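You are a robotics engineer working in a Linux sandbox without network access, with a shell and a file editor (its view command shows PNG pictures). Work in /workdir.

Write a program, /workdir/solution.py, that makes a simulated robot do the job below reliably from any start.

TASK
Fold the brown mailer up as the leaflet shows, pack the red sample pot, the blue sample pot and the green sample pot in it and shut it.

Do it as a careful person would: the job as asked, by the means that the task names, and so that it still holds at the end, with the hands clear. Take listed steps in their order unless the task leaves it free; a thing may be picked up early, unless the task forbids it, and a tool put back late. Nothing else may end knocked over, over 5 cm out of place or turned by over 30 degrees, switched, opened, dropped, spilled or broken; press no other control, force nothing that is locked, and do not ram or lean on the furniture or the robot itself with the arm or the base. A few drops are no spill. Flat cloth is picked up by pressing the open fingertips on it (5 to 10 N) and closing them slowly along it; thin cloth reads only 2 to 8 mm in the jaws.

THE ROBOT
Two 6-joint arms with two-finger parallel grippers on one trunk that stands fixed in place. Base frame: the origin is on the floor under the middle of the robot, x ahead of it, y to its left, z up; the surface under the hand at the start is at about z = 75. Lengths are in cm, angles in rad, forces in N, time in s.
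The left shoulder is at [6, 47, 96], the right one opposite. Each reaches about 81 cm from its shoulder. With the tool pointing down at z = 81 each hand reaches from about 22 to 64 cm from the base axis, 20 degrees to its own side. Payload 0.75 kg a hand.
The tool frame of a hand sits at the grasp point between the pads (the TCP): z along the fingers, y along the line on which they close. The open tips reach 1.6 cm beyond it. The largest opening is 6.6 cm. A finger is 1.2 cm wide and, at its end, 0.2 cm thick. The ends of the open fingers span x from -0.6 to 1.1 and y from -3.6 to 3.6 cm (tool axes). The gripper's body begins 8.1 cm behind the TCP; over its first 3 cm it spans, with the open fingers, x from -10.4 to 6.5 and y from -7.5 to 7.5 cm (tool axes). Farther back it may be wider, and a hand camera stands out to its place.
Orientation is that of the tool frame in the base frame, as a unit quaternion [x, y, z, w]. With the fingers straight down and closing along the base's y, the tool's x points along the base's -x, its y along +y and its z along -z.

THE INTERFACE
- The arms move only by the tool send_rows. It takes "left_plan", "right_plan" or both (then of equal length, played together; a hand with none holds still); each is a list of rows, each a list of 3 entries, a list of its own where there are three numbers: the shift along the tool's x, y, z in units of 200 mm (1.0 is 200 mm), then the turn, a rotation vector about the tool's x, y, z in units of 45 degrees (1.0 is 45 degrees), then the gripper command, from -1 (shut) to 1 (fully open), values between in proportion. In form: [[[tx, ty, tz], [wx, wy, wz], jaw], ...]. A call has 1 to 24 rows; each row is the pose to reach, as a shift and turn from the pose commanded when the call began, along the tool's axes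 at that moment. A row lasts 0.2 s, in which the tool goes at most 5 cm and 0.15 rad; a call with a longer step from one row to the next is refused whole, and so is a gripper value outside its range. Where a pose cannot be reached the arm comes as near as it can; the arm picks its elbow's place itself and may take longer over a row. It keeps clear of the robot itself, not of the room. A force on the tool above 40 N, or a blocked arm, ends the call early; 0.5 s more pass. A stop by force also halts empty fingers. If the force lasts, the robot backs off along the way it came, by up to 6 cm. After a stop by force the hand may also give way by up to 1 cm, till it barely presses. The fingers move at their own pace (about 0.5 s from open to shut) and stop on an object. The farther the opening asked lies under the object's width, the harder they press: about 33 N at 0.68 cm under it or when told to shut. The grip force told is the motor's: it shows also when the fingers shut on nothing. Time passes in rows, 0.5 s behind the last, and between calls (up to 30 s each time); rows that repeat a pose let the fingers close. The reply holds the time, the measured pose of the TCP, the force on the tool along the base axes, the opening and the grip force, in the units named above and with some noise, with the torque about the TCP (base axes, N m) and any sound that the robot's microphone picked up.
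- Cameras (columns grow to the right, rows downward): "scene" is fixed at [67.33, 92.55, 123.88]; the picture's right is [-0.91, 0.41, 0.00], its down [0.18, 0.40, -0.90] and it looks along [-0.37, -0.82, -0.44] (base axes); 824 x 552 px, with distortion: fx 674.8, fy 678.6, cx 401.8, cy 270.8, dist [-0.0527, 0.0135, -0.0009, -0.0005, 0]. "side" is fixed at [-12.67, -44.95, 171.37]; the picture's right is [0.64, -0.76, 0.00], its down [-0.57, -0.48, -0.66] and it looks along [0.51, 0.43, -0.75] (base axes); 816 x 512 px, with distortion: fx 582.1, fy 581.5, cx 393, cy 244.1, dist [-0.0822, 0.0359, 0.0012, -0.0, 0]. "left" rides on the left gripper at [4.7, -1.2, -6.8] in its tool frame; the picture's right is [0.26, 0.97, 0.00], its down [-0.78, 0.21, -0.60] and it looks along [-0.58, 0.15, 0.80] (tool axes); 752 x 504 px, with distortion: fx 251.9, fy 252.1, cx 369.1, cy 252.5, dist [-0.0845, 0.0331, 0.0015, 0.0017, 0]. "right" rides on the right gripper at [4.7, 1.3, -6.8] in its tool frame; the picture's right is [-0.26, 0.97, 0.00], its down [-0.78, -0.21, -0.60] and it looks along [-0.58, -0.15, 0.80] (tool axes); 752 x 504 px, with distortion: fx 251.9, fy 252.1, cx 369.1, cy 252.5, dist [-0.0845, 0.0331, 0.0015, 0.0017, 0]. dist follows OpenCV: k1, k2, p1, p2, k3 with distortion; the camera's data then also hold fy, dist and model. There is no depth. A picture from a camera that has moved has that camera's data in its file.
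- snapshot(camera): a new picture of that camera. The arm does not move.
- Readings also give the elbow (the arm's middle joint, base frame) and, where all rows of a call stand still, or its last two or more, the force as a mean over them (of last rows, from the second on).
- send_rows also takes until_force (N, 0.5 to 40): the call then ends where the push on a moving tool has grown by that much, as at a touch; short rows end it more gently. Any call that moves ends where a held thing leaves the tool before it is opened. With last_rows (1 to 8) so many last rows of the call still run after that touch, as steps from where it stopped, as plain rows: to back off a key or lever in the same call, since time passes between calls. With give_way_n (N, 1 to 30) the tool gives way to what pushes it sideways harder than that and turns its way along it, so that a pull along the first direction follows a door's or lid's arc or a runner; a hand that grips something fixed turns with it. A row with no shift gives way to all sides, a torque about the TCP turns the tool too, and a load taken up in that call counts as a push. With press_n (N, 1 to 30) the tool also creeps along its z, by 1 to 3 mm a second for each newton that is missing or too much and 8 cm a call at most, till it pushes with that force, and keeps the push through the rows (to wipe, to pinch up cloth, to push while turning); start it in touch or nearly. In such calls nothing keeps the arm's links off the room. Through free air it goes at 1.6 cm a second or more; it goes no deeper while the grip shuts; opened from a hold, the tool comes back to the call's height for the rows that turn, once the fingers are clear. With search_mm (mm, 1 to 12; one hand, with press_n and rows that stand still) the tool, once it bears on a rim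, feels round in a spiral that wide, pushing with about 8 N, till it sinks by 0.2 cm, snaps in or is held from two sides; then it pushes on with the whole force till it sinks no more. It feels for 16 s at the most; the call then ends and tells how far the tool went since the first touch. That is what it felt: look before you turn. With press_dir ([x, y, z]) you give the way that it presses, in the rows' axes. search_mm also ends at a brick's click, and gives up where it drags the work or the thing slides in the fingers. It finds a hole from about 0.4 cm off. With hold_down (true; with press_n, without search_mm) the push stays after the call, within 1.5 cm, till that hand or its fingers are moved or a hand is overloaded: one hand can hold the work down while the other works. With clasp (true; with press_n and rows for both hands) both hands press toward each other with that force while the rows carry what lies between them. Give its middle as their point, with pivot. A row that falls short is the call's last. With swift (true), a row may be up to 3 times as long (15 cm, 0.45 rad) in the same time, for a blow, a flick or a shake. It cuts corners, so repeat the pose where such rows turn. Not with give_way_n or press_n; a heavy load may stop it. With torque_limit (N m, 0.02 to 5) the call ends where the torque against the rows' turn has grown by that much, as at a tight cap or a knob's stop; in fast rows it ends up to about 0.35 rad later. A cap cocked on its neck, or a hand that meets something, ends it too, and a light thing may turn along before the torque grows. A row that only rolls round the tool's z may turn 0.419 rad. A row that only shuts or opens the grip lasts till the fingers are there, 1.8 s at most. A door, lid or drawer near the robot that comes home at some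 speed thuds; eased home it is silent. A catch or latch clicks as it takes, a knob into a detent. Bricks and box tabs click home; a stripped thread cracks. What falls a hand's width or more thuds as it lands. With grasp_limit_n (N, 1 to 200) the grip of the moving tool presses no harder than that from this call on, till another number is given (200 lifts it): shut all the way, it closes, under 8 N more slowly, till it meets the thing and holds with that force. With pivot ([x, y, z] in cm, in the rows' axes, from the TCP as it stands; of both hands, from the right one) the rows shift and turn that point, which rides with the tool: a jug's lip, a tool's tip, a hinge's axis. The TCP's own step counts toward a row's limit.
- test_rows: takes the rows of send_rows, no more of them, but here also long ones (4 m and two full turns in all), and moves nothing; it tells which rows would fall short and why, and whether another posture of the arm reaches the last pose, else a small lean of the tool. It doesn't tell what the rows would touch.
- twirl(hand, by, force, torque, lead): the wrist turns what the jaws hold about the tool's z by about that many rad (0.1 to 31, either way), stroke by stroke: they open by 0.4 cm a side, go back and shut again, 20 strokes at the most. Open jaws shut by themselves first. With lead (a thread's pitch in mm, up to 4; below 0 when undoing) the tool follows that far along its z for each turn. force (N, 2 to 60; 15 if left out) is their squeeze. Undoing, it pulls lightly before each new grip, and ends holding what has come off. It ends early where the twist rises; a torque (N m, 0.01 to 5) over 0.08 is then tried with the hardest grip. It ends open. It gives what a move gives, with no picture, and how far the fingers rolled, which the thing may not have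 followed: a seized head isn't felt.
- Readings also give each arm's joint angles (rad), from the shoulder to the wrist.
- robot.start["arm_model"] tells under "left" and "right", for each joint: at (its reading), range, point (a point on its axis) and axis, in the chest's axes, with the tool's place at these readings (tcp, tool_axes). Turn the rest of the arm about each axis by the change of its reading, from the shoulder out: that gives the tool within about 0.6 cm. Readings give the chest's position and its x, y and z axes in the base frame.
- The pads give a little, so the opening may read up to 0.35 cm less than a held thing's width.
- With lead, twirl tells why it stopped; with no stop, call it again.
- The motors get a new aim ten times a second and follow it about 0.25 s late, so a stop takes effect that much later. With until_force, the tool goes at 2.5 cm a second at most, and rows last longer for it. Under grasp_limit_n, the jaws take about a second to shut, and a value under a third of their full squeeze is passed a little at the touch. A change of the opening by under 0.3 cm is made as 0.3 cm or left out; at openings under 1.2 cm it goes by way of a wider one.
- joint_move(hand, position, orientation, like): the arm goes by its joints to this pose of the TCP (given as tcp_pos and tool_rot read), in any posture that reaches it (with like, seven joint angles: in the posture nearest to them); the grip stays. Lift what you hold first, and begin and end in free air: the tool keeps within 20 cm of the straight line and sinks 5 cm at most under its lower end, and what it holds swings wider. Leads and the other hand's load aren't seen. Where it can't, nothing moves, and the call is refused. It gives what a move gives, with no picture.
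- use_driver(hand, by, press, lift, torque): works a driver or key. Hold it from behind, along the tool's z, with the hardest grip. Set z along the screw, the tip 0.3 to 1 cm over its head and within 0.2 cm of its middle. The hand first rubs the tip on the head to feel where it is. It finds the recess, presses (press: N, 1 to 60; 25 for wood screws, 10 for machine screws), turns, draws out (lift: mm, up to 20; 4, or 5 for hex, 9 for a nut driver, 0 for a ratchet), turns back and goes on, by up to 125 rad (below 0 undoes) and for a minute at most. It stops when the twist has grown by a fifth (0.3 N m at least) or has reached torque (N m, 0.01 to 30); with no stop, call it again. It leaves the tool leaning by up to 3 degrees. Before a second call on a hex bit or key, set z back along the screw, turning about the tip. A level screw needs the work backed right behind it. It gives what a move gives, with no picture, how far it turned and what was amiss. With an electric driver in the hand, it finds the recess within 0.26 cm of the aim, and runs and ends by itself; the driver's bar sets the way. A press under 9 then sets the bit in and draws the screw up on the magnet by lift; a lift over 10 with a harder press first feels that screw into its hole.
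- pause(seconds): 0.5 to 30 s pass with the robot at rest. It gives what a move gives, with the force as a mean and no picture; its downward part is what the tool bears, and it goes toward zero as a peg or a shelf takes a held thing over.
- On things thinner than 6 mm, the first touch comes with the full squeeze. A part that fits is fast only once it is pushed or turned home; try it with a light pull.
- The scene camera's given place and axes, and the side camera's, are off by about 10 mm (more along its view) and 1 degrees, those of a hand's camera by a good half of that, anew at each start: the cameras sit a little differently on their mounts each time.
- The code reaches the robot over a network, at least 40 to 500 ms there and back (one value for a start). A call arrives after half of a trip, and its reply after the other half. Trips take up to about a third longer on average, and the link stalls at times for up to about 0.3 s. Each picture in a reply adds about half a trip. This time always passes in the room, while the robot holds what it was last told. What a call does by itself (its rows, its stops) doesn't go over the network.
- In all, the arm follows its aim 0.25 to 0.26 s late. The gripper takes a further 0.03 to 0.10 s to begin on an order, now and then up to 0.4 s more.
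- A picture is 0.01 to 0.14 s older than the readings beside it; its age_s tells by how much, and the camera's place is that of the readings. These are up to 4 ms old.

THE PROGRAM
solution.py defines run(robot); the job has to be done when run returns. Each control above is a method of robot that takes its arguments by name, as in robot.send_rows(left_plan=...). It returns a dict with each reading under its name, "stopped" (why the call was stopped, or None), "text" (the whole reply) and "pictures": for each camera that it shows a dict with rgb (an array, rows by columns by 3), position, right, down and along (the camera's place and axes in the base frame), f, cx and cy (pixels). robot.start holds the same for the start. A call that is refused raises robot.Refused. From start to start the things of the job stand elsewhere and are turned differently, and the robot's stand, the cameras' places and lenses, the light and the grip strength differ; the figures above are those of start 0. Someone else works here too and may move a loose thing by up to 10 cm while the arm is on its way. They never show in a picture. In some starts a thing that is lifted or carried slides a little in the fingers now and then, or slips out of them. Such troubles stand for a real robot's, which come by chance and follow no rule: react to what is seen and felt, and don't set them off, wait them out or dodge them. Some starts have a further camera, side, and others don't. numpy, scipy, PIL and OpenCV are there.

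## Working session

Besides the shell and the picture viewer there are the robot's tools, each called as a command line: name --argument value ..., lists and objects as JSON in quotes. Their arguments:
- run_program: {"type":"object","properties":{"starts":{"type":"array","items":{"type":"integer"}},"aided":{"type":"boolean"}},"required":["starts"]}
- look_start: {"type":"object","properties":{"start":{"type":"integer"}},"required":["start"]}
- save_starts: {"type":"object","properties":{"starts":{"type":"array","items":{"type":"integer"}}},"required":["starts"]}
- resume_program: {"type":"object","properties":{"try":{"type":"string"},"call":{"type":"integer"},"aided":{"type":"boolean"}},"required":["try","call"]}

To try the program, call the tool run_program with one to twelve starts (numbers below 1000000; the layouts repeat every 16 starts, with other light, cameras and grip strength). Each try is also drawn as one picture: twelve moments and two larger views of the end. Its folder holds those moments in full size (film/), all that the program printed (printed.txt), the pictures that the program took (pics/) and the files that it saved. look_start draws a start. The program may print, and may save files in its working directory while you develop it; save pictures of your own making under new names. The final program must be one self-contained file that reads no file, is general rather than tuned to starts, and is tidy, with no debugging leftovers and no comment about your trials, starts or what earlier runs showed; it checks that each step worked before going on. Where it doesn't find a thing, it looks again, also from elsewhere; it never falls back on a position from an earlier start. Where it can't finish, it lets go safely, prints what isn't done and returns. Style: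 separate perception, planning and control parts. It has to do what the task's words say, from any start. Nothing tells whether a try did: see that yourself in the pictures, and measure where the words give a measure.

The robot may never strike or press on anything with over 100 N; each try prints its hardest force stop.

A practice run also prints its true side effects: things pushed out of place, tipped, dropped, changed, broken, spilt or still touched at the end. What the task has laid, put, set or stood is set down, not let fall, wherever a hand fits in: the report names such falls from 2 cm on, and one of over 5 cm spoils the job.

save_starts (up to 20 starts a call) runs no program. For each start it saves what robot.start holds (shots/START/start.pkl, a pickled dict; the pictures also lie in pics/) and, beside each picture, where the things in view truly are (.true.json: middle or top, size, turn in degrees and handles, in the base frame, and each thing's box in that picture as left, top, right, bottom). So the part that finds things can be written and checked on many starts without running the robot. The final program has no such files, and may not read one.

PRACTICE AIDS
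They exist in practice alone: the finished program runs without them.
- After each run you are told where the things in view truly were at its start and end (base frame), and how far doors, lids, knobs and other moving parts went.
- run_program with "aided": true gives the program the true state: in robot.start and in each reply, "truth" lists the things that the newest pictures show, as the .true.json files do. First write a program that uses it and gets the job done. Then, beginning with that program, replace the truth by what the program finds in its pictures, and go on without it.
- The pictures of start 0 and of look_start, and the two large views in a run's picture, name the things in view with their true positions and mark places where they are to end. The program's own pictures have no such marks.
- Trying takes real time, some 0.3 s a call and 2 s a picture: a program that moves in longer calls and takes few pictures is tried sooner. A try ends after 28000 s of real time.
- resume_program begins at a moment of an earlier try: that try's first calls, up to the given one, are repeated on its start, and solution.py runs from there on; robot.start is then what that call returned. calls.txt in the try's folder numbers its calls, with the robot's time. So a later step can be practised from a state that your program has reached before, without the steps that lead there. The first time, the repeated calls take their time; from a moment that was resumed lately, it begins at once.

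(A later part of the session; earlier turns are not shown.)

```bash
cd /workdir && sed -n 1,330p src/d_plan.py
```

```text
# ======================================================================================
# Planning
# ======================================================================================

# One station of a hand's path: its tip frame, its opening and the force it should give there.
Way = namedtuple("Way", "pose width push", defaults=(OPEN, np.zeros(3)))
# One hand keeps the mailer in one of the holds while the other follows the paths; the unheld ones need no hold.
Work = namedtuple("Work", "holder holds worker paths unheld", defaults=((),))
POT_GRIP, POT_OPENING, POT_LOOSE = 1.8, 5.6, 4.6


def placed(place, ways):
    """Ways given in the mailer's frame, in the base frame."""
    return [Way(place @ way.pose, way.width, place[:3, :3] @ way.push) for way in ways]


def eased(ways):
    return [Way(way.pose, way.width) for way in ways]


def between(a, b, share):
    return Way(blend(a.pose, b.pose, share), a.width + share * (b.width - a.width), a.push + share * (b.push - a.push))


def subdivide(first, ways, step, turn):
    """The path from first through the ways, in steps no longer than these (cm, rad)."""
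    steps = []
    for a, b in zip([first, *ways], ways):
        distance, angle = apart(a.pose, b.pose)
        count = int(max(1, np.ceil(distance / step), np.ceil(angle / turn)))
        steps += [between(a, b, (i + 1) / count) for i in range(count)]
    return steps


def shortest_route(nodes, weights, passable):
    """The cheapest chain of passable links from the first node to the second, or None."""
    nodes = np.array(nodes)
    costs = np.linalg.norm((nodes[:, None] - nodes[None]) * weights, axis=2)
    costs += 0.1 * costs[0, 1] + 1e-6
    checked = set()
    for _ in range(600):
        lengths, before = dijkstra(costs, indices=0, return_predecessors=True)
        if np.isinf(lengths[1]):
            break
        chain = [1]
        while chain[0]:
            chain.insert(0, before[chain[0]])
        for link in zip(chain, chain[1:]):
            if link not in checked and not passable(*nodes[list(link)]):
                costs[link] = costs[link[::-1]] = np.inf
                break
            checked.add(link)
        else:
            return list(nodes[chain[1:]])
    return None


def level_route(start, goal, gap):
    """Spots (x, y, heading) that lead from start to goal with room to spare, as gap tells it."""
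    ends, weights = np.array([start, goal]), np.array([1, 1, 0.35])
    rooms = np.array([gap(end) for end in ends])

    def clear(spot):
        away = np.linalg.norm((ends - spot) * weights, axis=1)
        return gap(spot) > min(2.0, *(rooms + 0.2 * away - 0.4))

    def passable(a, b):
        return all(map(clear, np.linspace(a, b, int(np.linalg.norm((b - a) * weights)) + 2)))

    if passable(*ends):
        return list(ends)
    chance = np.random.default_rng(0)
    for spread in (4, 8):
        nodes = start + (goal - start) * chance.uniform(size=(150, 1)) + chance.normal(size=(150, 3)) * [spread, spread, 12]
        route = shortest_route([*ends, *filter(clear, nodes)], weights, passable)
        if route:
            return [start, *route]
    raise Trouble("no free way over the table")


def halfway(start, goal):
    """A posture near the middle between two in which the wrist is not stretched out."""
    return max((start + (goal - start) * share for share in (0.5, 0.4, 0.6, 0.3, 0.7)),
               key=lambda q: min(abs(q[4]), BENT_WRIST))


def straight_legs(arm, start, goal):
    """A move of the joints, cut into legs on which the tool swings little from its straight line."""
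    path = np.array([apply(arm.forward(q), -TIP[:3, 3]) for q in np.linspace(start, goal, 9)])
    swing = np.linalg.norm(path - np.linspace(path[0], path[-1], 9), axis=1).max()
    if swing < 12 and path[:, 2].min() > min(path[0, 2], path[-1, 2]) - 3 and np.abs(goal - start).max() < 2.2:
        return [goal]
    middle = halfway(start, goal)
    return straight_legs(arm, start, middle) + straight_legs(arm, middle, goal)


def platform_gap(balls):
    x, _, z, r = balls.T
    return (np.hypot(np.maximum(x - PLATFORM_FRONT, 0), np.maximum(z - PLATFORM_TOP, 0)) - r).min()


class Room:
    """What is known to stand on the table, and how the arms keep clear of it."""
    FAR, NEAR, ENOUGH = 67.0, 67.0, 1.5

    def __init__(self, hands):
        self.hands = hands
        self.mailer, self.board, self.pots = None, None, {}

    def other(self, hand):
        return next(h for h in self.hands.values() if h is not hand)

    def fixed_gap(self, balls, fingers=True):
        """How far the spheres are from the table, the robot's platform, the pots and the things beyond them."""
        x, y, z, r = balls.T
        solid = np.ones(len(r), bool) if fingers else r > 1
        gaps = [(z - r - TABLE)[solid], platform_gap(balls) - 0.5]
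        for pot in self.pots.values():
            beside = np.maximum(np.hypot(x - pot[0], y - pot[1]) - POT_RADIUS, 0)
            gaps.append(np.hypot(beside, np.maximum(z - pot[2], 0)) - r)
        edge = -25 if self.board is None else self.board[:, 1].min() - 12
        gaps.append(np.linalg.norm(np.maximum([39 - x, y - edge, z - TABLE - 28], 0), axis=0) - r)
        return min(gap.min() for gap in gaps)

    @staticmethod
    def ball_gap(balls, others):
        return (cdist(balls[:, :3], others[:, :3]) - balls[:, 3:] - others[:, 3]).min()

    def free_gap(self, hand, width, alone=False):
        """A function that tells how far the arm is from everything in a posture; alone, the other arm doesn't count."""
        others, card = self.other(hand).balls(), cKDTree(self.mailer.points())

        def gap(q):
            balls = hand.arm.balls(q, width)
            return min(self.fixed_gap(balls), np.inf if alone else self.ball_gap(balls, others) - 0.5,
                       (card.query(balls[:, :3])[0] - balls[:, 3]).min() - 0.4)
        return gap

    def route(self, hand, goal, width):
        """Postures that lead the arm to the goal through free air, with as much room to spare as can be had."""
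        arm, gap = hand.arm, self.free_gap(hand, width)
        ends = [(arm.forward(q)[:3, 3], gap(q)) for q in (hand.q, goal)]
        farthest = np.max([(self.FAR, self.NEAR), arm.extent(hand.q) + 1, arm.extent(goal) + 1], 0)

        def clear(q, care):
            tip = arm.forward(q)[:3, 3]
            needed = min(4 * care, *(room - 0.3 + 0.2 * care * np.linalg.norm(tip - end) for end, room in ends))
            return gap(q) > needed and np.all(arm.extent(q) < farthest + 5 * (1 - care))

        def passable(a, b, care):
            count = int(np.abs(b - a) @ [55, 50, 45, 14, 22, 12] / 3) + 2
            return all(clear(a + (b - a) * share, care) for share in (np.arange(1, count) * 0.618) % 1)

        if passable(hand.q, goal, 1.0):
            return [goal]
        nodes, chance = [], np.random.default_rng(0)
        for q in (hand.q, goal):
            T = arm.forward(q)
            for rise, back in ((6, 0), (12, 0), (22, 0), (0, 7), (6, 7), (14, 10)):
                nodes += arm.postures(shifted(T, rise * UP - back * T[:3, 2]))
            for lift, bend in ((0.2, 0.1), (0.5, 0.45), (0.8, 0.7), (1.1, 0.9), (0.8, 0.3), (1.3, 0.7)):
                nodes += [np.r_[q[:3] + [0, -lift, bend], wrist[3:]] for wrist in (hand.q, goal)]
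        for spread, care in ((0.5, 1.0), (1.0, 0.85), (1.0, 0.65), (1.5, 0.4)):
            shares = chance.uniform(size=(60, 1))
            nodes += list(hand.q + (goal - hand.q) * shares + [0, -0.25, -0.15, 0, 0, 0]
                          + spread * chance.normal(size=(60, 6)) * [0.3, 0.35, 0.35, 0.5, 0.5, 0.5])
            free = [q for q in nodes if hand.within_limits(q) > 0.05 and abs(q[4]) > BENT_WRIST and clear(q, care)]
            route = shortest_route([hand.q, goal, *free], np.array([2, 2, 2, 1, 1, 0.7]), partial(passable, care=care))
            if route:
                return route
        raise Trouble(f"no free way for the {hand.name} arm")

    def margin(self, hand, ways, q, others, slack=0.0):
        """The least margin (cm) to obstacles and joint limits on a path begun in posture q."""
        least, last, ahead = np.inf, ways[0], [ways[0], *subdivide(ways[0], ways[1:], 5.0, 0.3)]
        while ahead:
            following = hand.posture(ahead[0].pose, q)
            if following is None:
                return -np.inf
            if np.abs(following - q).max() > 0.6:
                if np.max(np.divide(apart(last.pose, ahead[0].pose), (1.5, 0.09))) < 1:
                    return -np.inf
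                ahead.insert(0, between(last, ahead[0], 0.5))
                continue
            q, last = following, ahead.pop(0)
            balls = hand.arm.balls(q, last.width)
            least = min(least, 15 * hand.within_limits(q), 7 * abs(q[4]) - 0.5, 5 * (q[2] - BENT_ELBOW),
                        self.fixed_gap(balls, fingers=False), platform_gap(balls) - slack,
                        self.FAR - np.max(balls[:, 0] + balls[:, 3]),
                        np.inf if others is None else self.ball_gap(balls, others))
        return least

    def best_posture(self, hand, ways, others=None, slack=0.0):
        """The posture in which to begin a path, and the path's margin."""
        options = [(q, self.margin(hand, ways, q, others, slack)) for q in hand.arm.postures(ways[0].pose)]

        def merit(option):
            q, margin = option
            return min(margin, self.ENOUGH) - 0.02 * np.abs(q - hand.q).sum() - 0.3 * max(abs(q[3]), abs(q[5]), 2.1)
        return max(options, key=merit, default=(None, -np.inf))

    def footprint_gap(self, angles):
        """A function that tells how far the mailer, so folded, is from the other things at any place."""
        local = Mailer(np.eye(4), angles).points()[::2]
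        things = [at_height(polygon_grid(self.board, 0.8), TABLE + BOARD)]
        things += [pot + [*np.multiply(cos_sin(a), POT_RADIUS), -z] for pot in self.pots.values()
                   if not self.in_mailer(pot) for a in range(0, 360, 30) for z in (0, 1.5)]
        tree = cKDTree(np.vstack(things))

        def gap(place):
            x, y, z = (points := apply(place, local)).T
            high = z > TABLE + 2
            return min(tree.query(points, distance_upper_bound=6)[0].min() - 0.4, self.FAR + 4 - x.max(),
                       np.min(x[high] - PLATFORM_FRONT, initial=np.inf), x.min() - 12)
        return gap

    def work_margin(self, place, work, hold, needed):
        """The least margin of a piece of work with the mailer at about this place; ends early below needed."""
        taking = [*placed(set_down(place), hold), Way(place @ hold[-1].pose, hold[-1].width)]
        q, least = self.best_posture(work.holder, taking, slack=self.ENOUGH)
        if least < needed:
            return least
        holding = work.holder.arm.balls(work.holder.posture(place @ hold[-1].pose, q), hold[-1].width)
        for path, others in [*((path, holding) for path in work.paths), *((path, None) for path in work.unheld)]:
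            least = min(least, self.best_posture(work.worker, placed(place, path), others, self.ENOUGH)[1])
            if least < needed:
                break
        return least

    def choose_place(self, liked, shape, work, tilt=np.eye(4)):
        """The place and the hold that leave the work enough margin, near the liked (x, y, heading).

        Places where the wrist reaches far out, where unseen things may stand, are shunned."""
        gap = self.footprint_gap(shape)
        wrists = np.array([apply(tilt @ way.pose, -UP * Arm.HAND) for path in work.paths for way in path])

        def cost(spot):
            reach = np.hypot(*apply(on_table(*spot), wrists)[:, :2].T).max()
            return 0.04 * np.linalg.norm((spot - liked) * [1, 1, 0.3]) + 0.1 * np.clip(reach + 5 - self.NEAR, 0, 7)

        spots = [np.add(liked, (dx, dy, turn)) for dx in range(-8, 9, 2) for dy in np.arange(-6, 17, 1.5)
                 for turn in range(-28, 29, 7)]
        here = spot_of(self.mailer.place)
        ranked = sorted([(cost(here) - 0.3, here), *((cost(spot), spot) for spot in spots)], key=lambda pair: pair[0])
        best = (-np.inf, None, None)
        for spot_cost, spot in ranked:
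            needed, place = max(best[0] + spot_cost, 0.3), on_table(*spot) @ tilt
            if needed >= self.ENOUGH:
                break
            free = min(self.ENOUGH, gap(place))
            for hold in work.holds if free > max(needed, 0.8) else []:
                margin = min(free, self.work_margin(place, work, hold, needed))
                if margin > needed:
                    best, needed = (margin - spot_cost, place, hold), margin
        if best[1] is None:
            raise Trouble("no room to work on the mailer")
        return best[1:]

    def slide_route(self, goal):
        """Places through which the mailer slides to the goal without meeting the other things.

        It goes tipped as it is at that end of the way at which it is tipped more."""
        gap, tipped = self.footprint_gap(self.mailer.angles), min(self.mailer.place, goal, key=lambda T: T[2, 2])
        tilt = inverse(set_down(tipped)) @ tipped
        spots = level_route(spot_of(self.mailer.place), spot_of(goal), lambda spot: gap(on_table(*spot) @ tilt))
        return [on_table(*spot) @ tilt for spot in spots]

    def drag_leg(self, goal):
        """The first places of a slide, as far as the blank may go unwatched: it strays by a share of its way."""
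        gap, (start, *places) = self.footprint_gap(self.mailer.angles), self.slide_route(goal)
        steps = [way.pose for way in subdivide(Way(start), [Way(places[0])], 1.0, 0.04)]
        count = next((i for i, place in enumerate(steps) if i > max(3, 3 * gap(place))), len(steps))
        return [start, steps[count - 1]]

    def pot_route(self, hand, goal):
        """Tip poses that take a held pot upright, at its present height, to above the goal."""
        start, free = hand.way.pose, self.free_gap(hand, 2 * POT_RADIUS)

        def tip(spot):
            return pose(rot_z(np.radians(spot[2])) @ start[:3, :3], [*spot[:2], start[2, 3]])

        def gap(spot):
            q = hand.posture(tip(spot), hand.q)
            return -np.inf if q is None or abs(q[4]) < 0.15 else free(q)
        turn = np.degrees(difference(goal, start)[5])
        return [tip(spot) for spot in level_route(np.r_[start[:2, 3], 0], np.r_[goal[:2, 3], turn], gap)]

    def in_mailer(self, point):
        u, v, _ = apply(inverse(self.mailer.place), point)
        return abs(u) < HALF_DEPTH and abs(v) < HALF_WIDTH

    def packed(self, colour):
        return colour in self.pots and self.in_mailer(self.pots[colour])

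    def pot_top(self, point):
        """The middle of the lid of a pot that stands at this point: in the mailer, on the board or on the table."""
        floor = CARD if self.in_mailer([*point[:2], TABLE]) else BOARD if self.depth_in_board(point) > 0 else 0
        return np.array([*point[:2], TABLE + floor + POT_HEIGHT])

    def without(self, *colours):
        """The room as it is once these pots are out of the way."""
        room = copy(self)
        room.pots = {name: pot for name, pot in self.pots.items() if name not in colours}
        return room

    def depth_in_board(self, point):
        return -np.inf if self.board is None else cv2.pointPolygonTest(
            np.float32(self.board), tuple(map(float, point[:2])), True)

    def transfer(self, hand, pot, releases, needed):
        """The path from a grasp of the pot to one of the releases that leaves most margin, if more than needed."""
        gap, best = self.free_gap(hand, POT_OPENING, alone=True), (needed, None)
        for release in releases:
            for turn in (0, -20, 20, -40, 40, -60, -80):
                grasp = pose(rot_z(np.radians(turn)) @ release[:3, :3], pot - POT_GRIP * UP)
                ways = [Way(shifted(grasp, rise * UP), POT_OPENING) for rise in (6, 0, 8)] + setting_down(release)
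                q, margin = self.best_posture(hand, ways)
                if margin > best[0]:
                    margin = min(margin, gap(q), gap(hand.posture(grasp, q)) + 0.3, self.ENOUGH) - 0.002 * abs(turn)
                    best = max(best, (margin, ways), key=lambda option: option[0])
            if best[0] > self.ENOUGH - 0.3:
                break
        return best[1]

    def choose_transfer(self, colour):
        """The hand that moves a pot next, and its path: the left into the mailer, else the right to within its reach."""
        room, (left, right) = self.without(colour), self.hands.values()
        pot, release = self.pots[colour], self.mailer.place @ pot_release(colour)
        for needed in (0.6, 0.1):
            if ways := room.transfer(left, pot, [release], needed - 0.25):
```

```bash
cd /workdir && sed -n 331,640p src/d_plan.py
```

```text
                return left, ways
            for spot in self.handover_spots():
                azimuth = np.degrees(np.arctan2(*(spot - right.arm.shoulder)[1::-1]))
                releases = [pose(leaning(azimuth - turn, lean), spot - POT_GRIP * UP)
                            for lean in (5, 18, 30, 42) for turn in (0, 30)]
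                if room.transfer(left, spot, [release], needed) and (ways := room.transfer(right, pot, releases, needed)):
                    return right, ways
        raise Trouble(f"no hand gets the {colour} pot to the mailer")

    def handover_spots(self):
        """Free spots for a pot within the reach of both hands, the handiest first."""
        card = cKDTree(self.mailer.points()[:, :2])
        spots = [(x, y) for x in np.arange(26, 49, 2.0) for y in np.arange(-14, 14, 2.0)]
        spots = [spot for spot in spots if abs(self.depth_in_board(spot)) > 3 and card.query(spot)[0] > 5.5
                 and all(np.linalg.norm(pot[:2] - spot) > 7 for pot in self.pots.values())]
        return [self.pot_top(spot) for spot in sorted(spots, key=lambda spot: np.linalg.norm(np.subtract(spot, (33, 1))))]

    def blinds(self, hand, balls):
        """The spheres that may stand before a hand's camera."""
        pots = [[*(pot - UP * POT_HEIGHT / 2), 2.8] for pot in self.pots.values()]
        return np.vstack([balls[:FINGER_BALLS], self.other(hand).balls(), *pots])

    def viewpoints(self, hand, points, azimuths, leans, distances, count):
        """Free postures from which the hand's camera sees the most of these points."""
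        gap, chance, found = self.free_gap(hand, OPEN), np.random.default_rng(0), []
        for _ in range(100 * count):
            sight = leaning(chance.uniform(*sorted(azimuths)), chance.uniform(*leans), chance.uniform(-180, 180))
            R = sight @ rot_y(np.radians(14))
            T = pose(R, points.mean(0) - sight[:, 2] * chance.uniform(*distances) - R @ hand.mount[:3, 3])
            for q in hand.arm.postures(T):
                if (hand.within_limits(q) > 0.08 and abs(q[4]) > BENT_WRIST and hand.arm.extent(q)[1] < self.NEAR
                        and gap(q) > 3.5):
                    x, y, z = apply(inverse(T @ hand.mount), points).T
                    hidden = out_of_sight((T @ hand.mount)[:3, 3], points, self.blinds(hand, hand.arm.balls(q, OPEN)))
                    found.append((np.mean((np.abs(x) < 1.35 * z) & (np.abs(y) < 0.95 * z) & ~hidden), q))
            if len(found) >= 3 * count:
                break
        return [q for _, q in sorted(found, key=lambda pair: -pair[0])[:max(count, len(found) // 3)]]


def telling_postures(hand, options, target, count):
    """The postures whose pictures of the target tell most about the joints' offsets."""
    def information(q):
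        _, points, axes = hand.arm.chain(q)
        J = np.c_[np.cross(axes, target - points), axes].T
        J = np.c_[J, np.eye(6)[:, [0, 1, 5]]] / sigmas_of(0.1, 0.4)[:, None]
        return J.T @ J
    known, chosen = np.diag(np.r_[np.full(6, 400.0), 1e-2, 1e-2, 1.0]), [hand.q]
    for _ in range(count):
        options = [q for q in options if np.abs(q - chosen[-1]).max() > 0.4] or options
        chosen.append(max(options, key=lambda q: np.linalg.slogdet(known + information(q))[1]
                          - 0.05 * np.abs(q - chosen[-1]).sum()))
        known = known + information(chosen[-1])
    return chosen[1:]


# ---- paths, in the mailer's frame

TIPPED = 13


def card_gap(ways, angles):
    """How far the gripper, but for its fingertips, keeps from the mailer's raised panels."""
    card = Mailer(np.eye(4), angles).points()
    tree = cKDTree(np.vstack([card[card[:, 2] > 1], -100 * UP]))
    balls = np.vstack([gripper_balls(way.pose, way.width) for way in ways])
    return (tree.query(balls[:, :3])[0] - balls[:, 3])[balls[:, 3] > 0.6].min() - CARD / 2


def drag_presses(arm, place):
    """Where two fingertips can turn the blank: on a side strip, whose narrow panels rub the table close to them.

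    They stand across the arm, so that its softest joint lets both bear alike."""
    spots = [(np.array([u, v, CARD]), lean) for u, lean in ((0, 0), (-1.8, 0), (1.8, 0), (1.8, -14)) for v in (-15.9, 15.9)]
    shoulder = apply(inverse(place), arm.shoulder)
    return [pose(leaning(np.degrees(np.arctan2(*(spot - shoulder)[1::-1])), lean), spot) for spot, lean in spots]


def dragging(path, press):
    """The steps of fingertips that slide the blank along a path of tip poses (base frame).

    The blank only turns while it slides, so a turn on the spot is made with strokes to and fro."""
    poses = []
    for a, b in zip(path, path[1:]):
        distance, angle = apart(a, b)
        strokes = int(np.ceil(max(0, 35 * angle - distance - 1) / 5))
        count = int(max(distance / 0.7, 10 * strokes, angle / 0.04)) + 1
        for share in np.arange(1, count + 1) / count:
            T = blend(a, b, share)
            poses.append(shifted(T, T[:3, 0] * 1.25 * (1 - np.cos(2 * np.pi * strokes * share))))
    return [Way(T, OPEN, -press * UP) for T in poses]


def strip_holds():
    """Ways for the right hand to pin the flat right strip down under its open fingertips."""
    return [[Way(pose(leaning(90, lean), [0, -v, z])) for z in (5, CARD)] for v, lean in ((19.5, 24), (20.5, 32))]


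def edge_lift(edge, inward, length, angle):
    """The outer finger's pad against a flat flap's edge, once friction has lifted the flap by this angle."""
    R = leaning(np.degrees(np.arctan2(inward[1], inward[0])), 10, -90)
    c, s = cos_sin(angle)
    outward, onward = UP * s - inward * c, UP * c + inward * s
    pad = edge + inward * length + outward * (length - np.interp(angle, [60, 90], [0, 0.5]))
    push = onward * np.interp(angle, [0, 35], [0, 1.5]) - outward * np.interp(angle, [10, 60], [2.5, 1.0])
    return Way(pose(R, pad + R[:, 1] * np.sign(R[2, 1]) * OPEN / 2), OPEN, push)


def ear_lift(end, angle):
    return edge_lift(np.array([8.3 * end, HALF_WIDTH + EAR, 0]), np.array([0, -1.0, 0]), EAR, angle)


def ear_grasp(end, wall, ear, out=0.0, width=0.0):
    """The fingers round the left ear of a wall, with the wall and the ear at these angles."""
    (c, s), (ce, se), (cs, ss) = cos_sin(wall), cos_sin(ear), cos_sin(30)
    up_wall, off_wall = np.array([end * c, 0, s]), np.array([-end * s, 0, c])
    along_ear = ce * np.array([0, 1.0, 0]) + se * off_wall
    z, x = -cs * along_ear - ss * up_wall, ss * along_ear - cs * up_wall
    tip = np.array([HALF_DEPTH * end, HALF_WIDTH, CARD / 2]) + 2.3 * up_wall + (1.9 + out) * along_ear
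    return Way(pose(np.c_[x, np.cross(z, x), z], tip), width)


def wall_swing(end, beyond):
    """Swings a wall by its ear from beyond this angle far over the base, so that it springs back to upright."""
    stations = ((15, 54), (30, 50), (45, 43), (60, 32), (75, 18), (90, 0), (105, -15), (120, -25), (135, -32),
                (150, -36), (165, -38), (175, -39))
    return [ear_grasp(end, wall, ear) for wall, ear in stations if wall > beyond + 5]


def wall_return(end):
    """Brings the wall back upright and leaves its ear a little raised."""
    return [*wall_swing(end, 80)[-2::-1], ear_grasp(end, 90, 30), ear_grasp(end, 90, 15),
            ear_grasp(end, 90, 15, out=7, width=4)]


def tipping(side, angles):
    """The motion that raises one side of the mailer, and the creases that the table bends on the other.

    Ears that still stick out keep the outer wall under them flat."""
    if angles[part_name(-side, "outer")] > 45:
        return turn_about(np.array([0, -side * STRIP_HINGE, 0]), [side, 0, 0], TIPPED), {}
    return turn_about(np.array([0, -side * (STRIP_HINGE + WALL), 0]), [side, 0, 0], TIPPED), strip_shape(-side, 0, TIPPED)


def approach(way, distance):
    """A way and the one before it, from which the fingers come straight on."""
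    return [way._replace(pose=shifted(way.pose, -distance * way.pose[:3, 2]), push=np.zeros(3)), way]


def wall_hold(side, v, lean, roll):
    """The hand on this side takes the front wall between its fingers."""
    return approach(Way(pose(leaning(-90 * side, lean, roll), [-HALF_DEPTH, v, 3.5]), 3.5), 5.5)


def balanced_holds(side):
    """Holds near the line about which the tipped mailer balances."""
    return [wall_hold(side, 0.8, 40, 180), wall_hold(side, 0.8, 35, 0)]


def aside_holds(side):
    """Holds that leave the other side of the mailer free."""
    return [wall_hold(side, v * side, lean, 180) for v, lean in ((3, 35), (3, 42), (4, 24), (5.3, 10))]


def flap_fold(hinge, outward, inward, R, crease):
    """One fingertip pushes a flap over, while the other keeps behind the panel that it hangs on."""
    ways = []
    for angle in range(-40, 141, 15):
        (c, s), radius = cos_sin(angle), np.interp(angle, [95, 140], [4.0, 3.0])
        offset = radius * s + np.interp(angle, [70, 110], [-0.35, 0.2])
        width = max(1.4, offset + np.interp(angle, [100, 135], [1.2, 0.4]))
        push = crease_moment(max(angle, 0), crease) / radius * (inward * max(c, 0) - outward * s)
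        ways.append(Way(pose(R, hinge + outward * radius * c + inward * (offset - width / 2)), width, push))
    return [*approach(ways[0], 5), *ways[1:]]


def ear_fold(end, side, wall, lean=64):
    """Folds an ear in; a wall that leans outward comes upright under the push."""
    foot = np.array([HALF_DEPTH * end, HALF_WIDTH * side, 0])
    ways = flap_fold(foot + 2.7 * UP, np.array([0, side, 0]), np.array([-end, 0, 0]), leaning(-90 * side, lean), crease=5.6)
    return [placed(turn_about(foot, [0, end, 0], np.interp(i, [2, 6], [90 - wall, 0])), [way])[0] for i, way in enumerate(ways)]


def on_inner_wall(side, outer, inner, u, radius):
    """A point on the face of the inner wall that lay on the table, and the way in which it is pushed."""
    frame = Mailer(np.eye(4), strip_shape(side, outer, inner)).frames[part_name(side, "inner")]
    return apply(frame, [u, side * (STRIP_HINGE + WALL + STRIP_TOP + radius), -CARD / 2]), frame[:3, 2]


def strip_raise(side, lean=70):
    """Shut fingers go under a side strip and bend it up over the base."""
    ways = []
    for outer, inner in ((-6, -6), (8, 10), (20, 27), (35, 48), (50, 70), (65, 92), (78, 112), (90, 132), (92, 155)):
        point, onward = on_inner_wall(side, outer, inner, -1.5, 4.2)
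        tip = point - onward * np.interp(inner, [0, 60], [1.8, 0.3])
        ways.append(Way(pose(leaning(-90 * side, lean), tip), 0.0, onward * crease_moment(max(outer, 0), 12) / 10.5))
    return [ways[0]._replace(pose=shifted(ways[0].pose, [0, 4.5 * side, 0.5])), *ways]


def roll_push(side, outer, inner):
    """One fingertip pushes the inner wall over, while the other keeps outside the outer wall."""
    point, onward = on_inner_wall(side, outer, inner, 0.6, np.interp(inner, [100, 230], [3.5, 3.9]))
    point = point - onward * np.interp(inner, [80, 120, 180], [0.8, 0.2, 0])
    beyond = STRIP_HINGE + WALL * cos_sin(outer)[0] + np.interp(inner, [195, 215, 250], [1.0, 0.6, 0.2])
    width = max(beyond - point[1] * side, 1.4 if inner < 200 else 0)
    inward = np.interp(outer, [50, 90], [0, 1.5]) * np.interp(inner, [205, 230], [1, 0])
    down = np.interp(inner, [110, 190, 230, 255], [0, 3, 2.5, 0])
    return Way(pose(leaning(0, 20, 180), point + [0, side * width / 2, 0]), width, np.array([0, -side * inward, -down]))


def strip_roll(side, outer=53, inner=84, tilt=27):
    """Rolls a side strip, raised to these angles, over the ears, till its tabs are just short of the base.

    One that is half rolled already is first pushed upright by the outer finger, with the hand tilted."""
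    if inner - outer < 90:
        upright = max(inner + 105 - outer, 135)
        ways = [roll_push(side, *station) for station in np.linspace((outer, inner), (90, upright), 6)]
        away = -on_inner_wall(side, outer, inner, 0, 0)[1]
        shifts = (2 * away + 4 * UP, 1.5 * away)
    else:
        upright, R, ways = min(inner + 88 - outer, 215), rot_exp([-side * np.radians(tilt), 0, 0]) @ leaning(0, 20, 180), []
        for angle in np.linspace(outer - 4, 90, 5):
            c, s = cos_sin(angle)
            pad = np.array([0.6, side * (STRIP_HINGE + 5 * c + 0.2), 5 * s])
            ways.append(Way(pose(R, pad - R[:, 1] * np.sign(R[1, 1]) * side * OPEN / 2), OPEN, np.array([0, -side * 2.5 * s, 0])))
        ways += [between(ways[-1], roll_push(side, 90, upright), share) for share in (0.35, 0.7, 1)]
        shifts = (np.array([0, side, 0]) - 4 * R[:, 2], np.array([0, side, 0]))
    ways += [roll_push(side, 90, angle) for angle in range(150, 241, 15) if angle > upright + 4]
    return [Way(shifted(ways[0].pose, shift), ways[0].width) for shift in shifts] + ways


def strip_pinch(side):
    return [roll_push(side, 90, angle) for angle in (255, 270)]


def strip_presses(side):
    """Ways for the shut fingertips to get just over the top of a rolled side wall."""
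    spot = [0.5, side * (STRIP_HINGE - 0.5), WALL + CARD + 1]
    return [approach(Way(pose(leaning(azimuth, 20, roll), spot), 0.0), 3)
            for azimuth, roll in ((0, 90), (0, -90), (-90 * side, 0), (-90 * side, 180))]


def pot_release(colour):
    """The tip's pose where a pot is set down; the pots stand staggered, so that the fingers have room."""
    u, v, azimuth, lean = {"red": (2.4, -3.2, -15, 24), "blue": (2.4, 3.2, 15, 24), "green": (-1.3, 0, 0, 11)}[colour]
    return pose(leaning(azimuth, lean, 180), [u, v, CARD + POT_HEIGHT - POT_GRIP])


def setting_down(release):
    return [Way(shifted(release, rise * UP), POT_LOOSE) for rise in (8, 0)]


LID_FOOT = np.array([HALF_DEPTH, 0, WALL + CARD / 2])


def lid_hold(side, lean=75, height=6.0):
    """The hand on this side takes the upright lid between its fingers, past the flat wing."""
    return approach(Way(pose(leaning(-90 * side, lean), LID_FOOT + [0, side * (WING_HINGE - 1.5), height]), 4.0), 8.5)


def wing_fold(side, lean=72):
    return flap_fold(LID_FOOT + [0, side * WING_HINGE, 6.3], np.array([0, side, 0]), np.array([-1, 0, 0]),
                     leaning(-90 * side, lean), crease=10.3)


def tuck_roll(lean=84):
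    """The left hand takes the tuck flap from the side, turns it about its crease and half way back, and leaves."""
    crease = LID_FOOT + LID * UP
    grasp = Way(pose(leaning(-90, lean, 180), crease + [0, 5.8, 2.9]), 4.0)
    turns = [Way(turn_about(crease, [0, -1, 0], angle) @ grasp.pose, 0.0) for angle in (*range(0, 136, 15), 115, 95, 75)]
    return [*approach(grasp, 5), *turns, approach(turns[-1]._replace(width=3.5), 4)[0]]


def corner_pinch(angles, spare=0.0):
    """The fingers over the corner between the lid and the tuck flap; on an upright lid they come from the left."""
    frames, crease = Mailer(np.eye(4), angles).frames, PANELS["tuck"].hinge
    on_lid, on_tuck = (apply(frames[name], crease + [way, 0, -CARD / 2]) for name, way in (("lid", -3.2), ("tuck", 3.2)))
    middle = (on_lid + on_tuck) / 2
    R = fingers_along(middle - apply(frames["lid"], crease), on_lid - on_tuck)
    R = R @ rot_y(np.radians(np.interp(angles["lid"], [0, 65], [-42, 0])))
    along, across = frames["lid"][:3, 0], frames["lid"][:3, 2]
    push = across * crease_moment(max(angles["lid"], 0), 16.5) / 10 - along * np.interp(angles["lid"], [30, 65], [4, 0])
    return Way(pose(R, middle), min(np.linalg.norm(on_lid - on_tuck) + spare, OPEN), push)


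def lid_push(lid, lean, width, force):
    """One fingertip on the lid, the other out in front of it."""
    frame = Mailer(np.eye(4), {"back": 90, "lid": lid}).frames["lid"]
    R, (c, s) = leaning(0, lean, 90), cos_sin(lean)
    pad = apply(frame, PANELS["tuck"].hinge + [-3.2, 0, -CARD / 2])
    return Way(pose(R, pad - np.array([c, 0, s]) * width / 2), width, frame[:3, 2] * force)


def shutting(angles):
    """Pinches the tuck flap in, leads it behind the front wall, lets it go and presses the lid home."""
    over = corner_pinch(angles, spare=1.2)._replace(push=np.zeros(3))
    ways = [*approach(over, 5), *(corner_pinch(angles | {"tuck": tuck}) for tuck in np.linspace(angles["tuck"], 120, 4))]
    ways += [corner_pinch({"back": np.interp(lid, [0, 30], [angles["back"], 90]), "lid": lid, "tuck": 120})
             for lid in range(10, 71, 10)]
    return ways + [lid_push(*station) for station in ((72, 28, 4.2, 3), (73, 18, 6.2, 3), (80, 15, 6.4, 4), (90, 15, 6.4, 8))]
```

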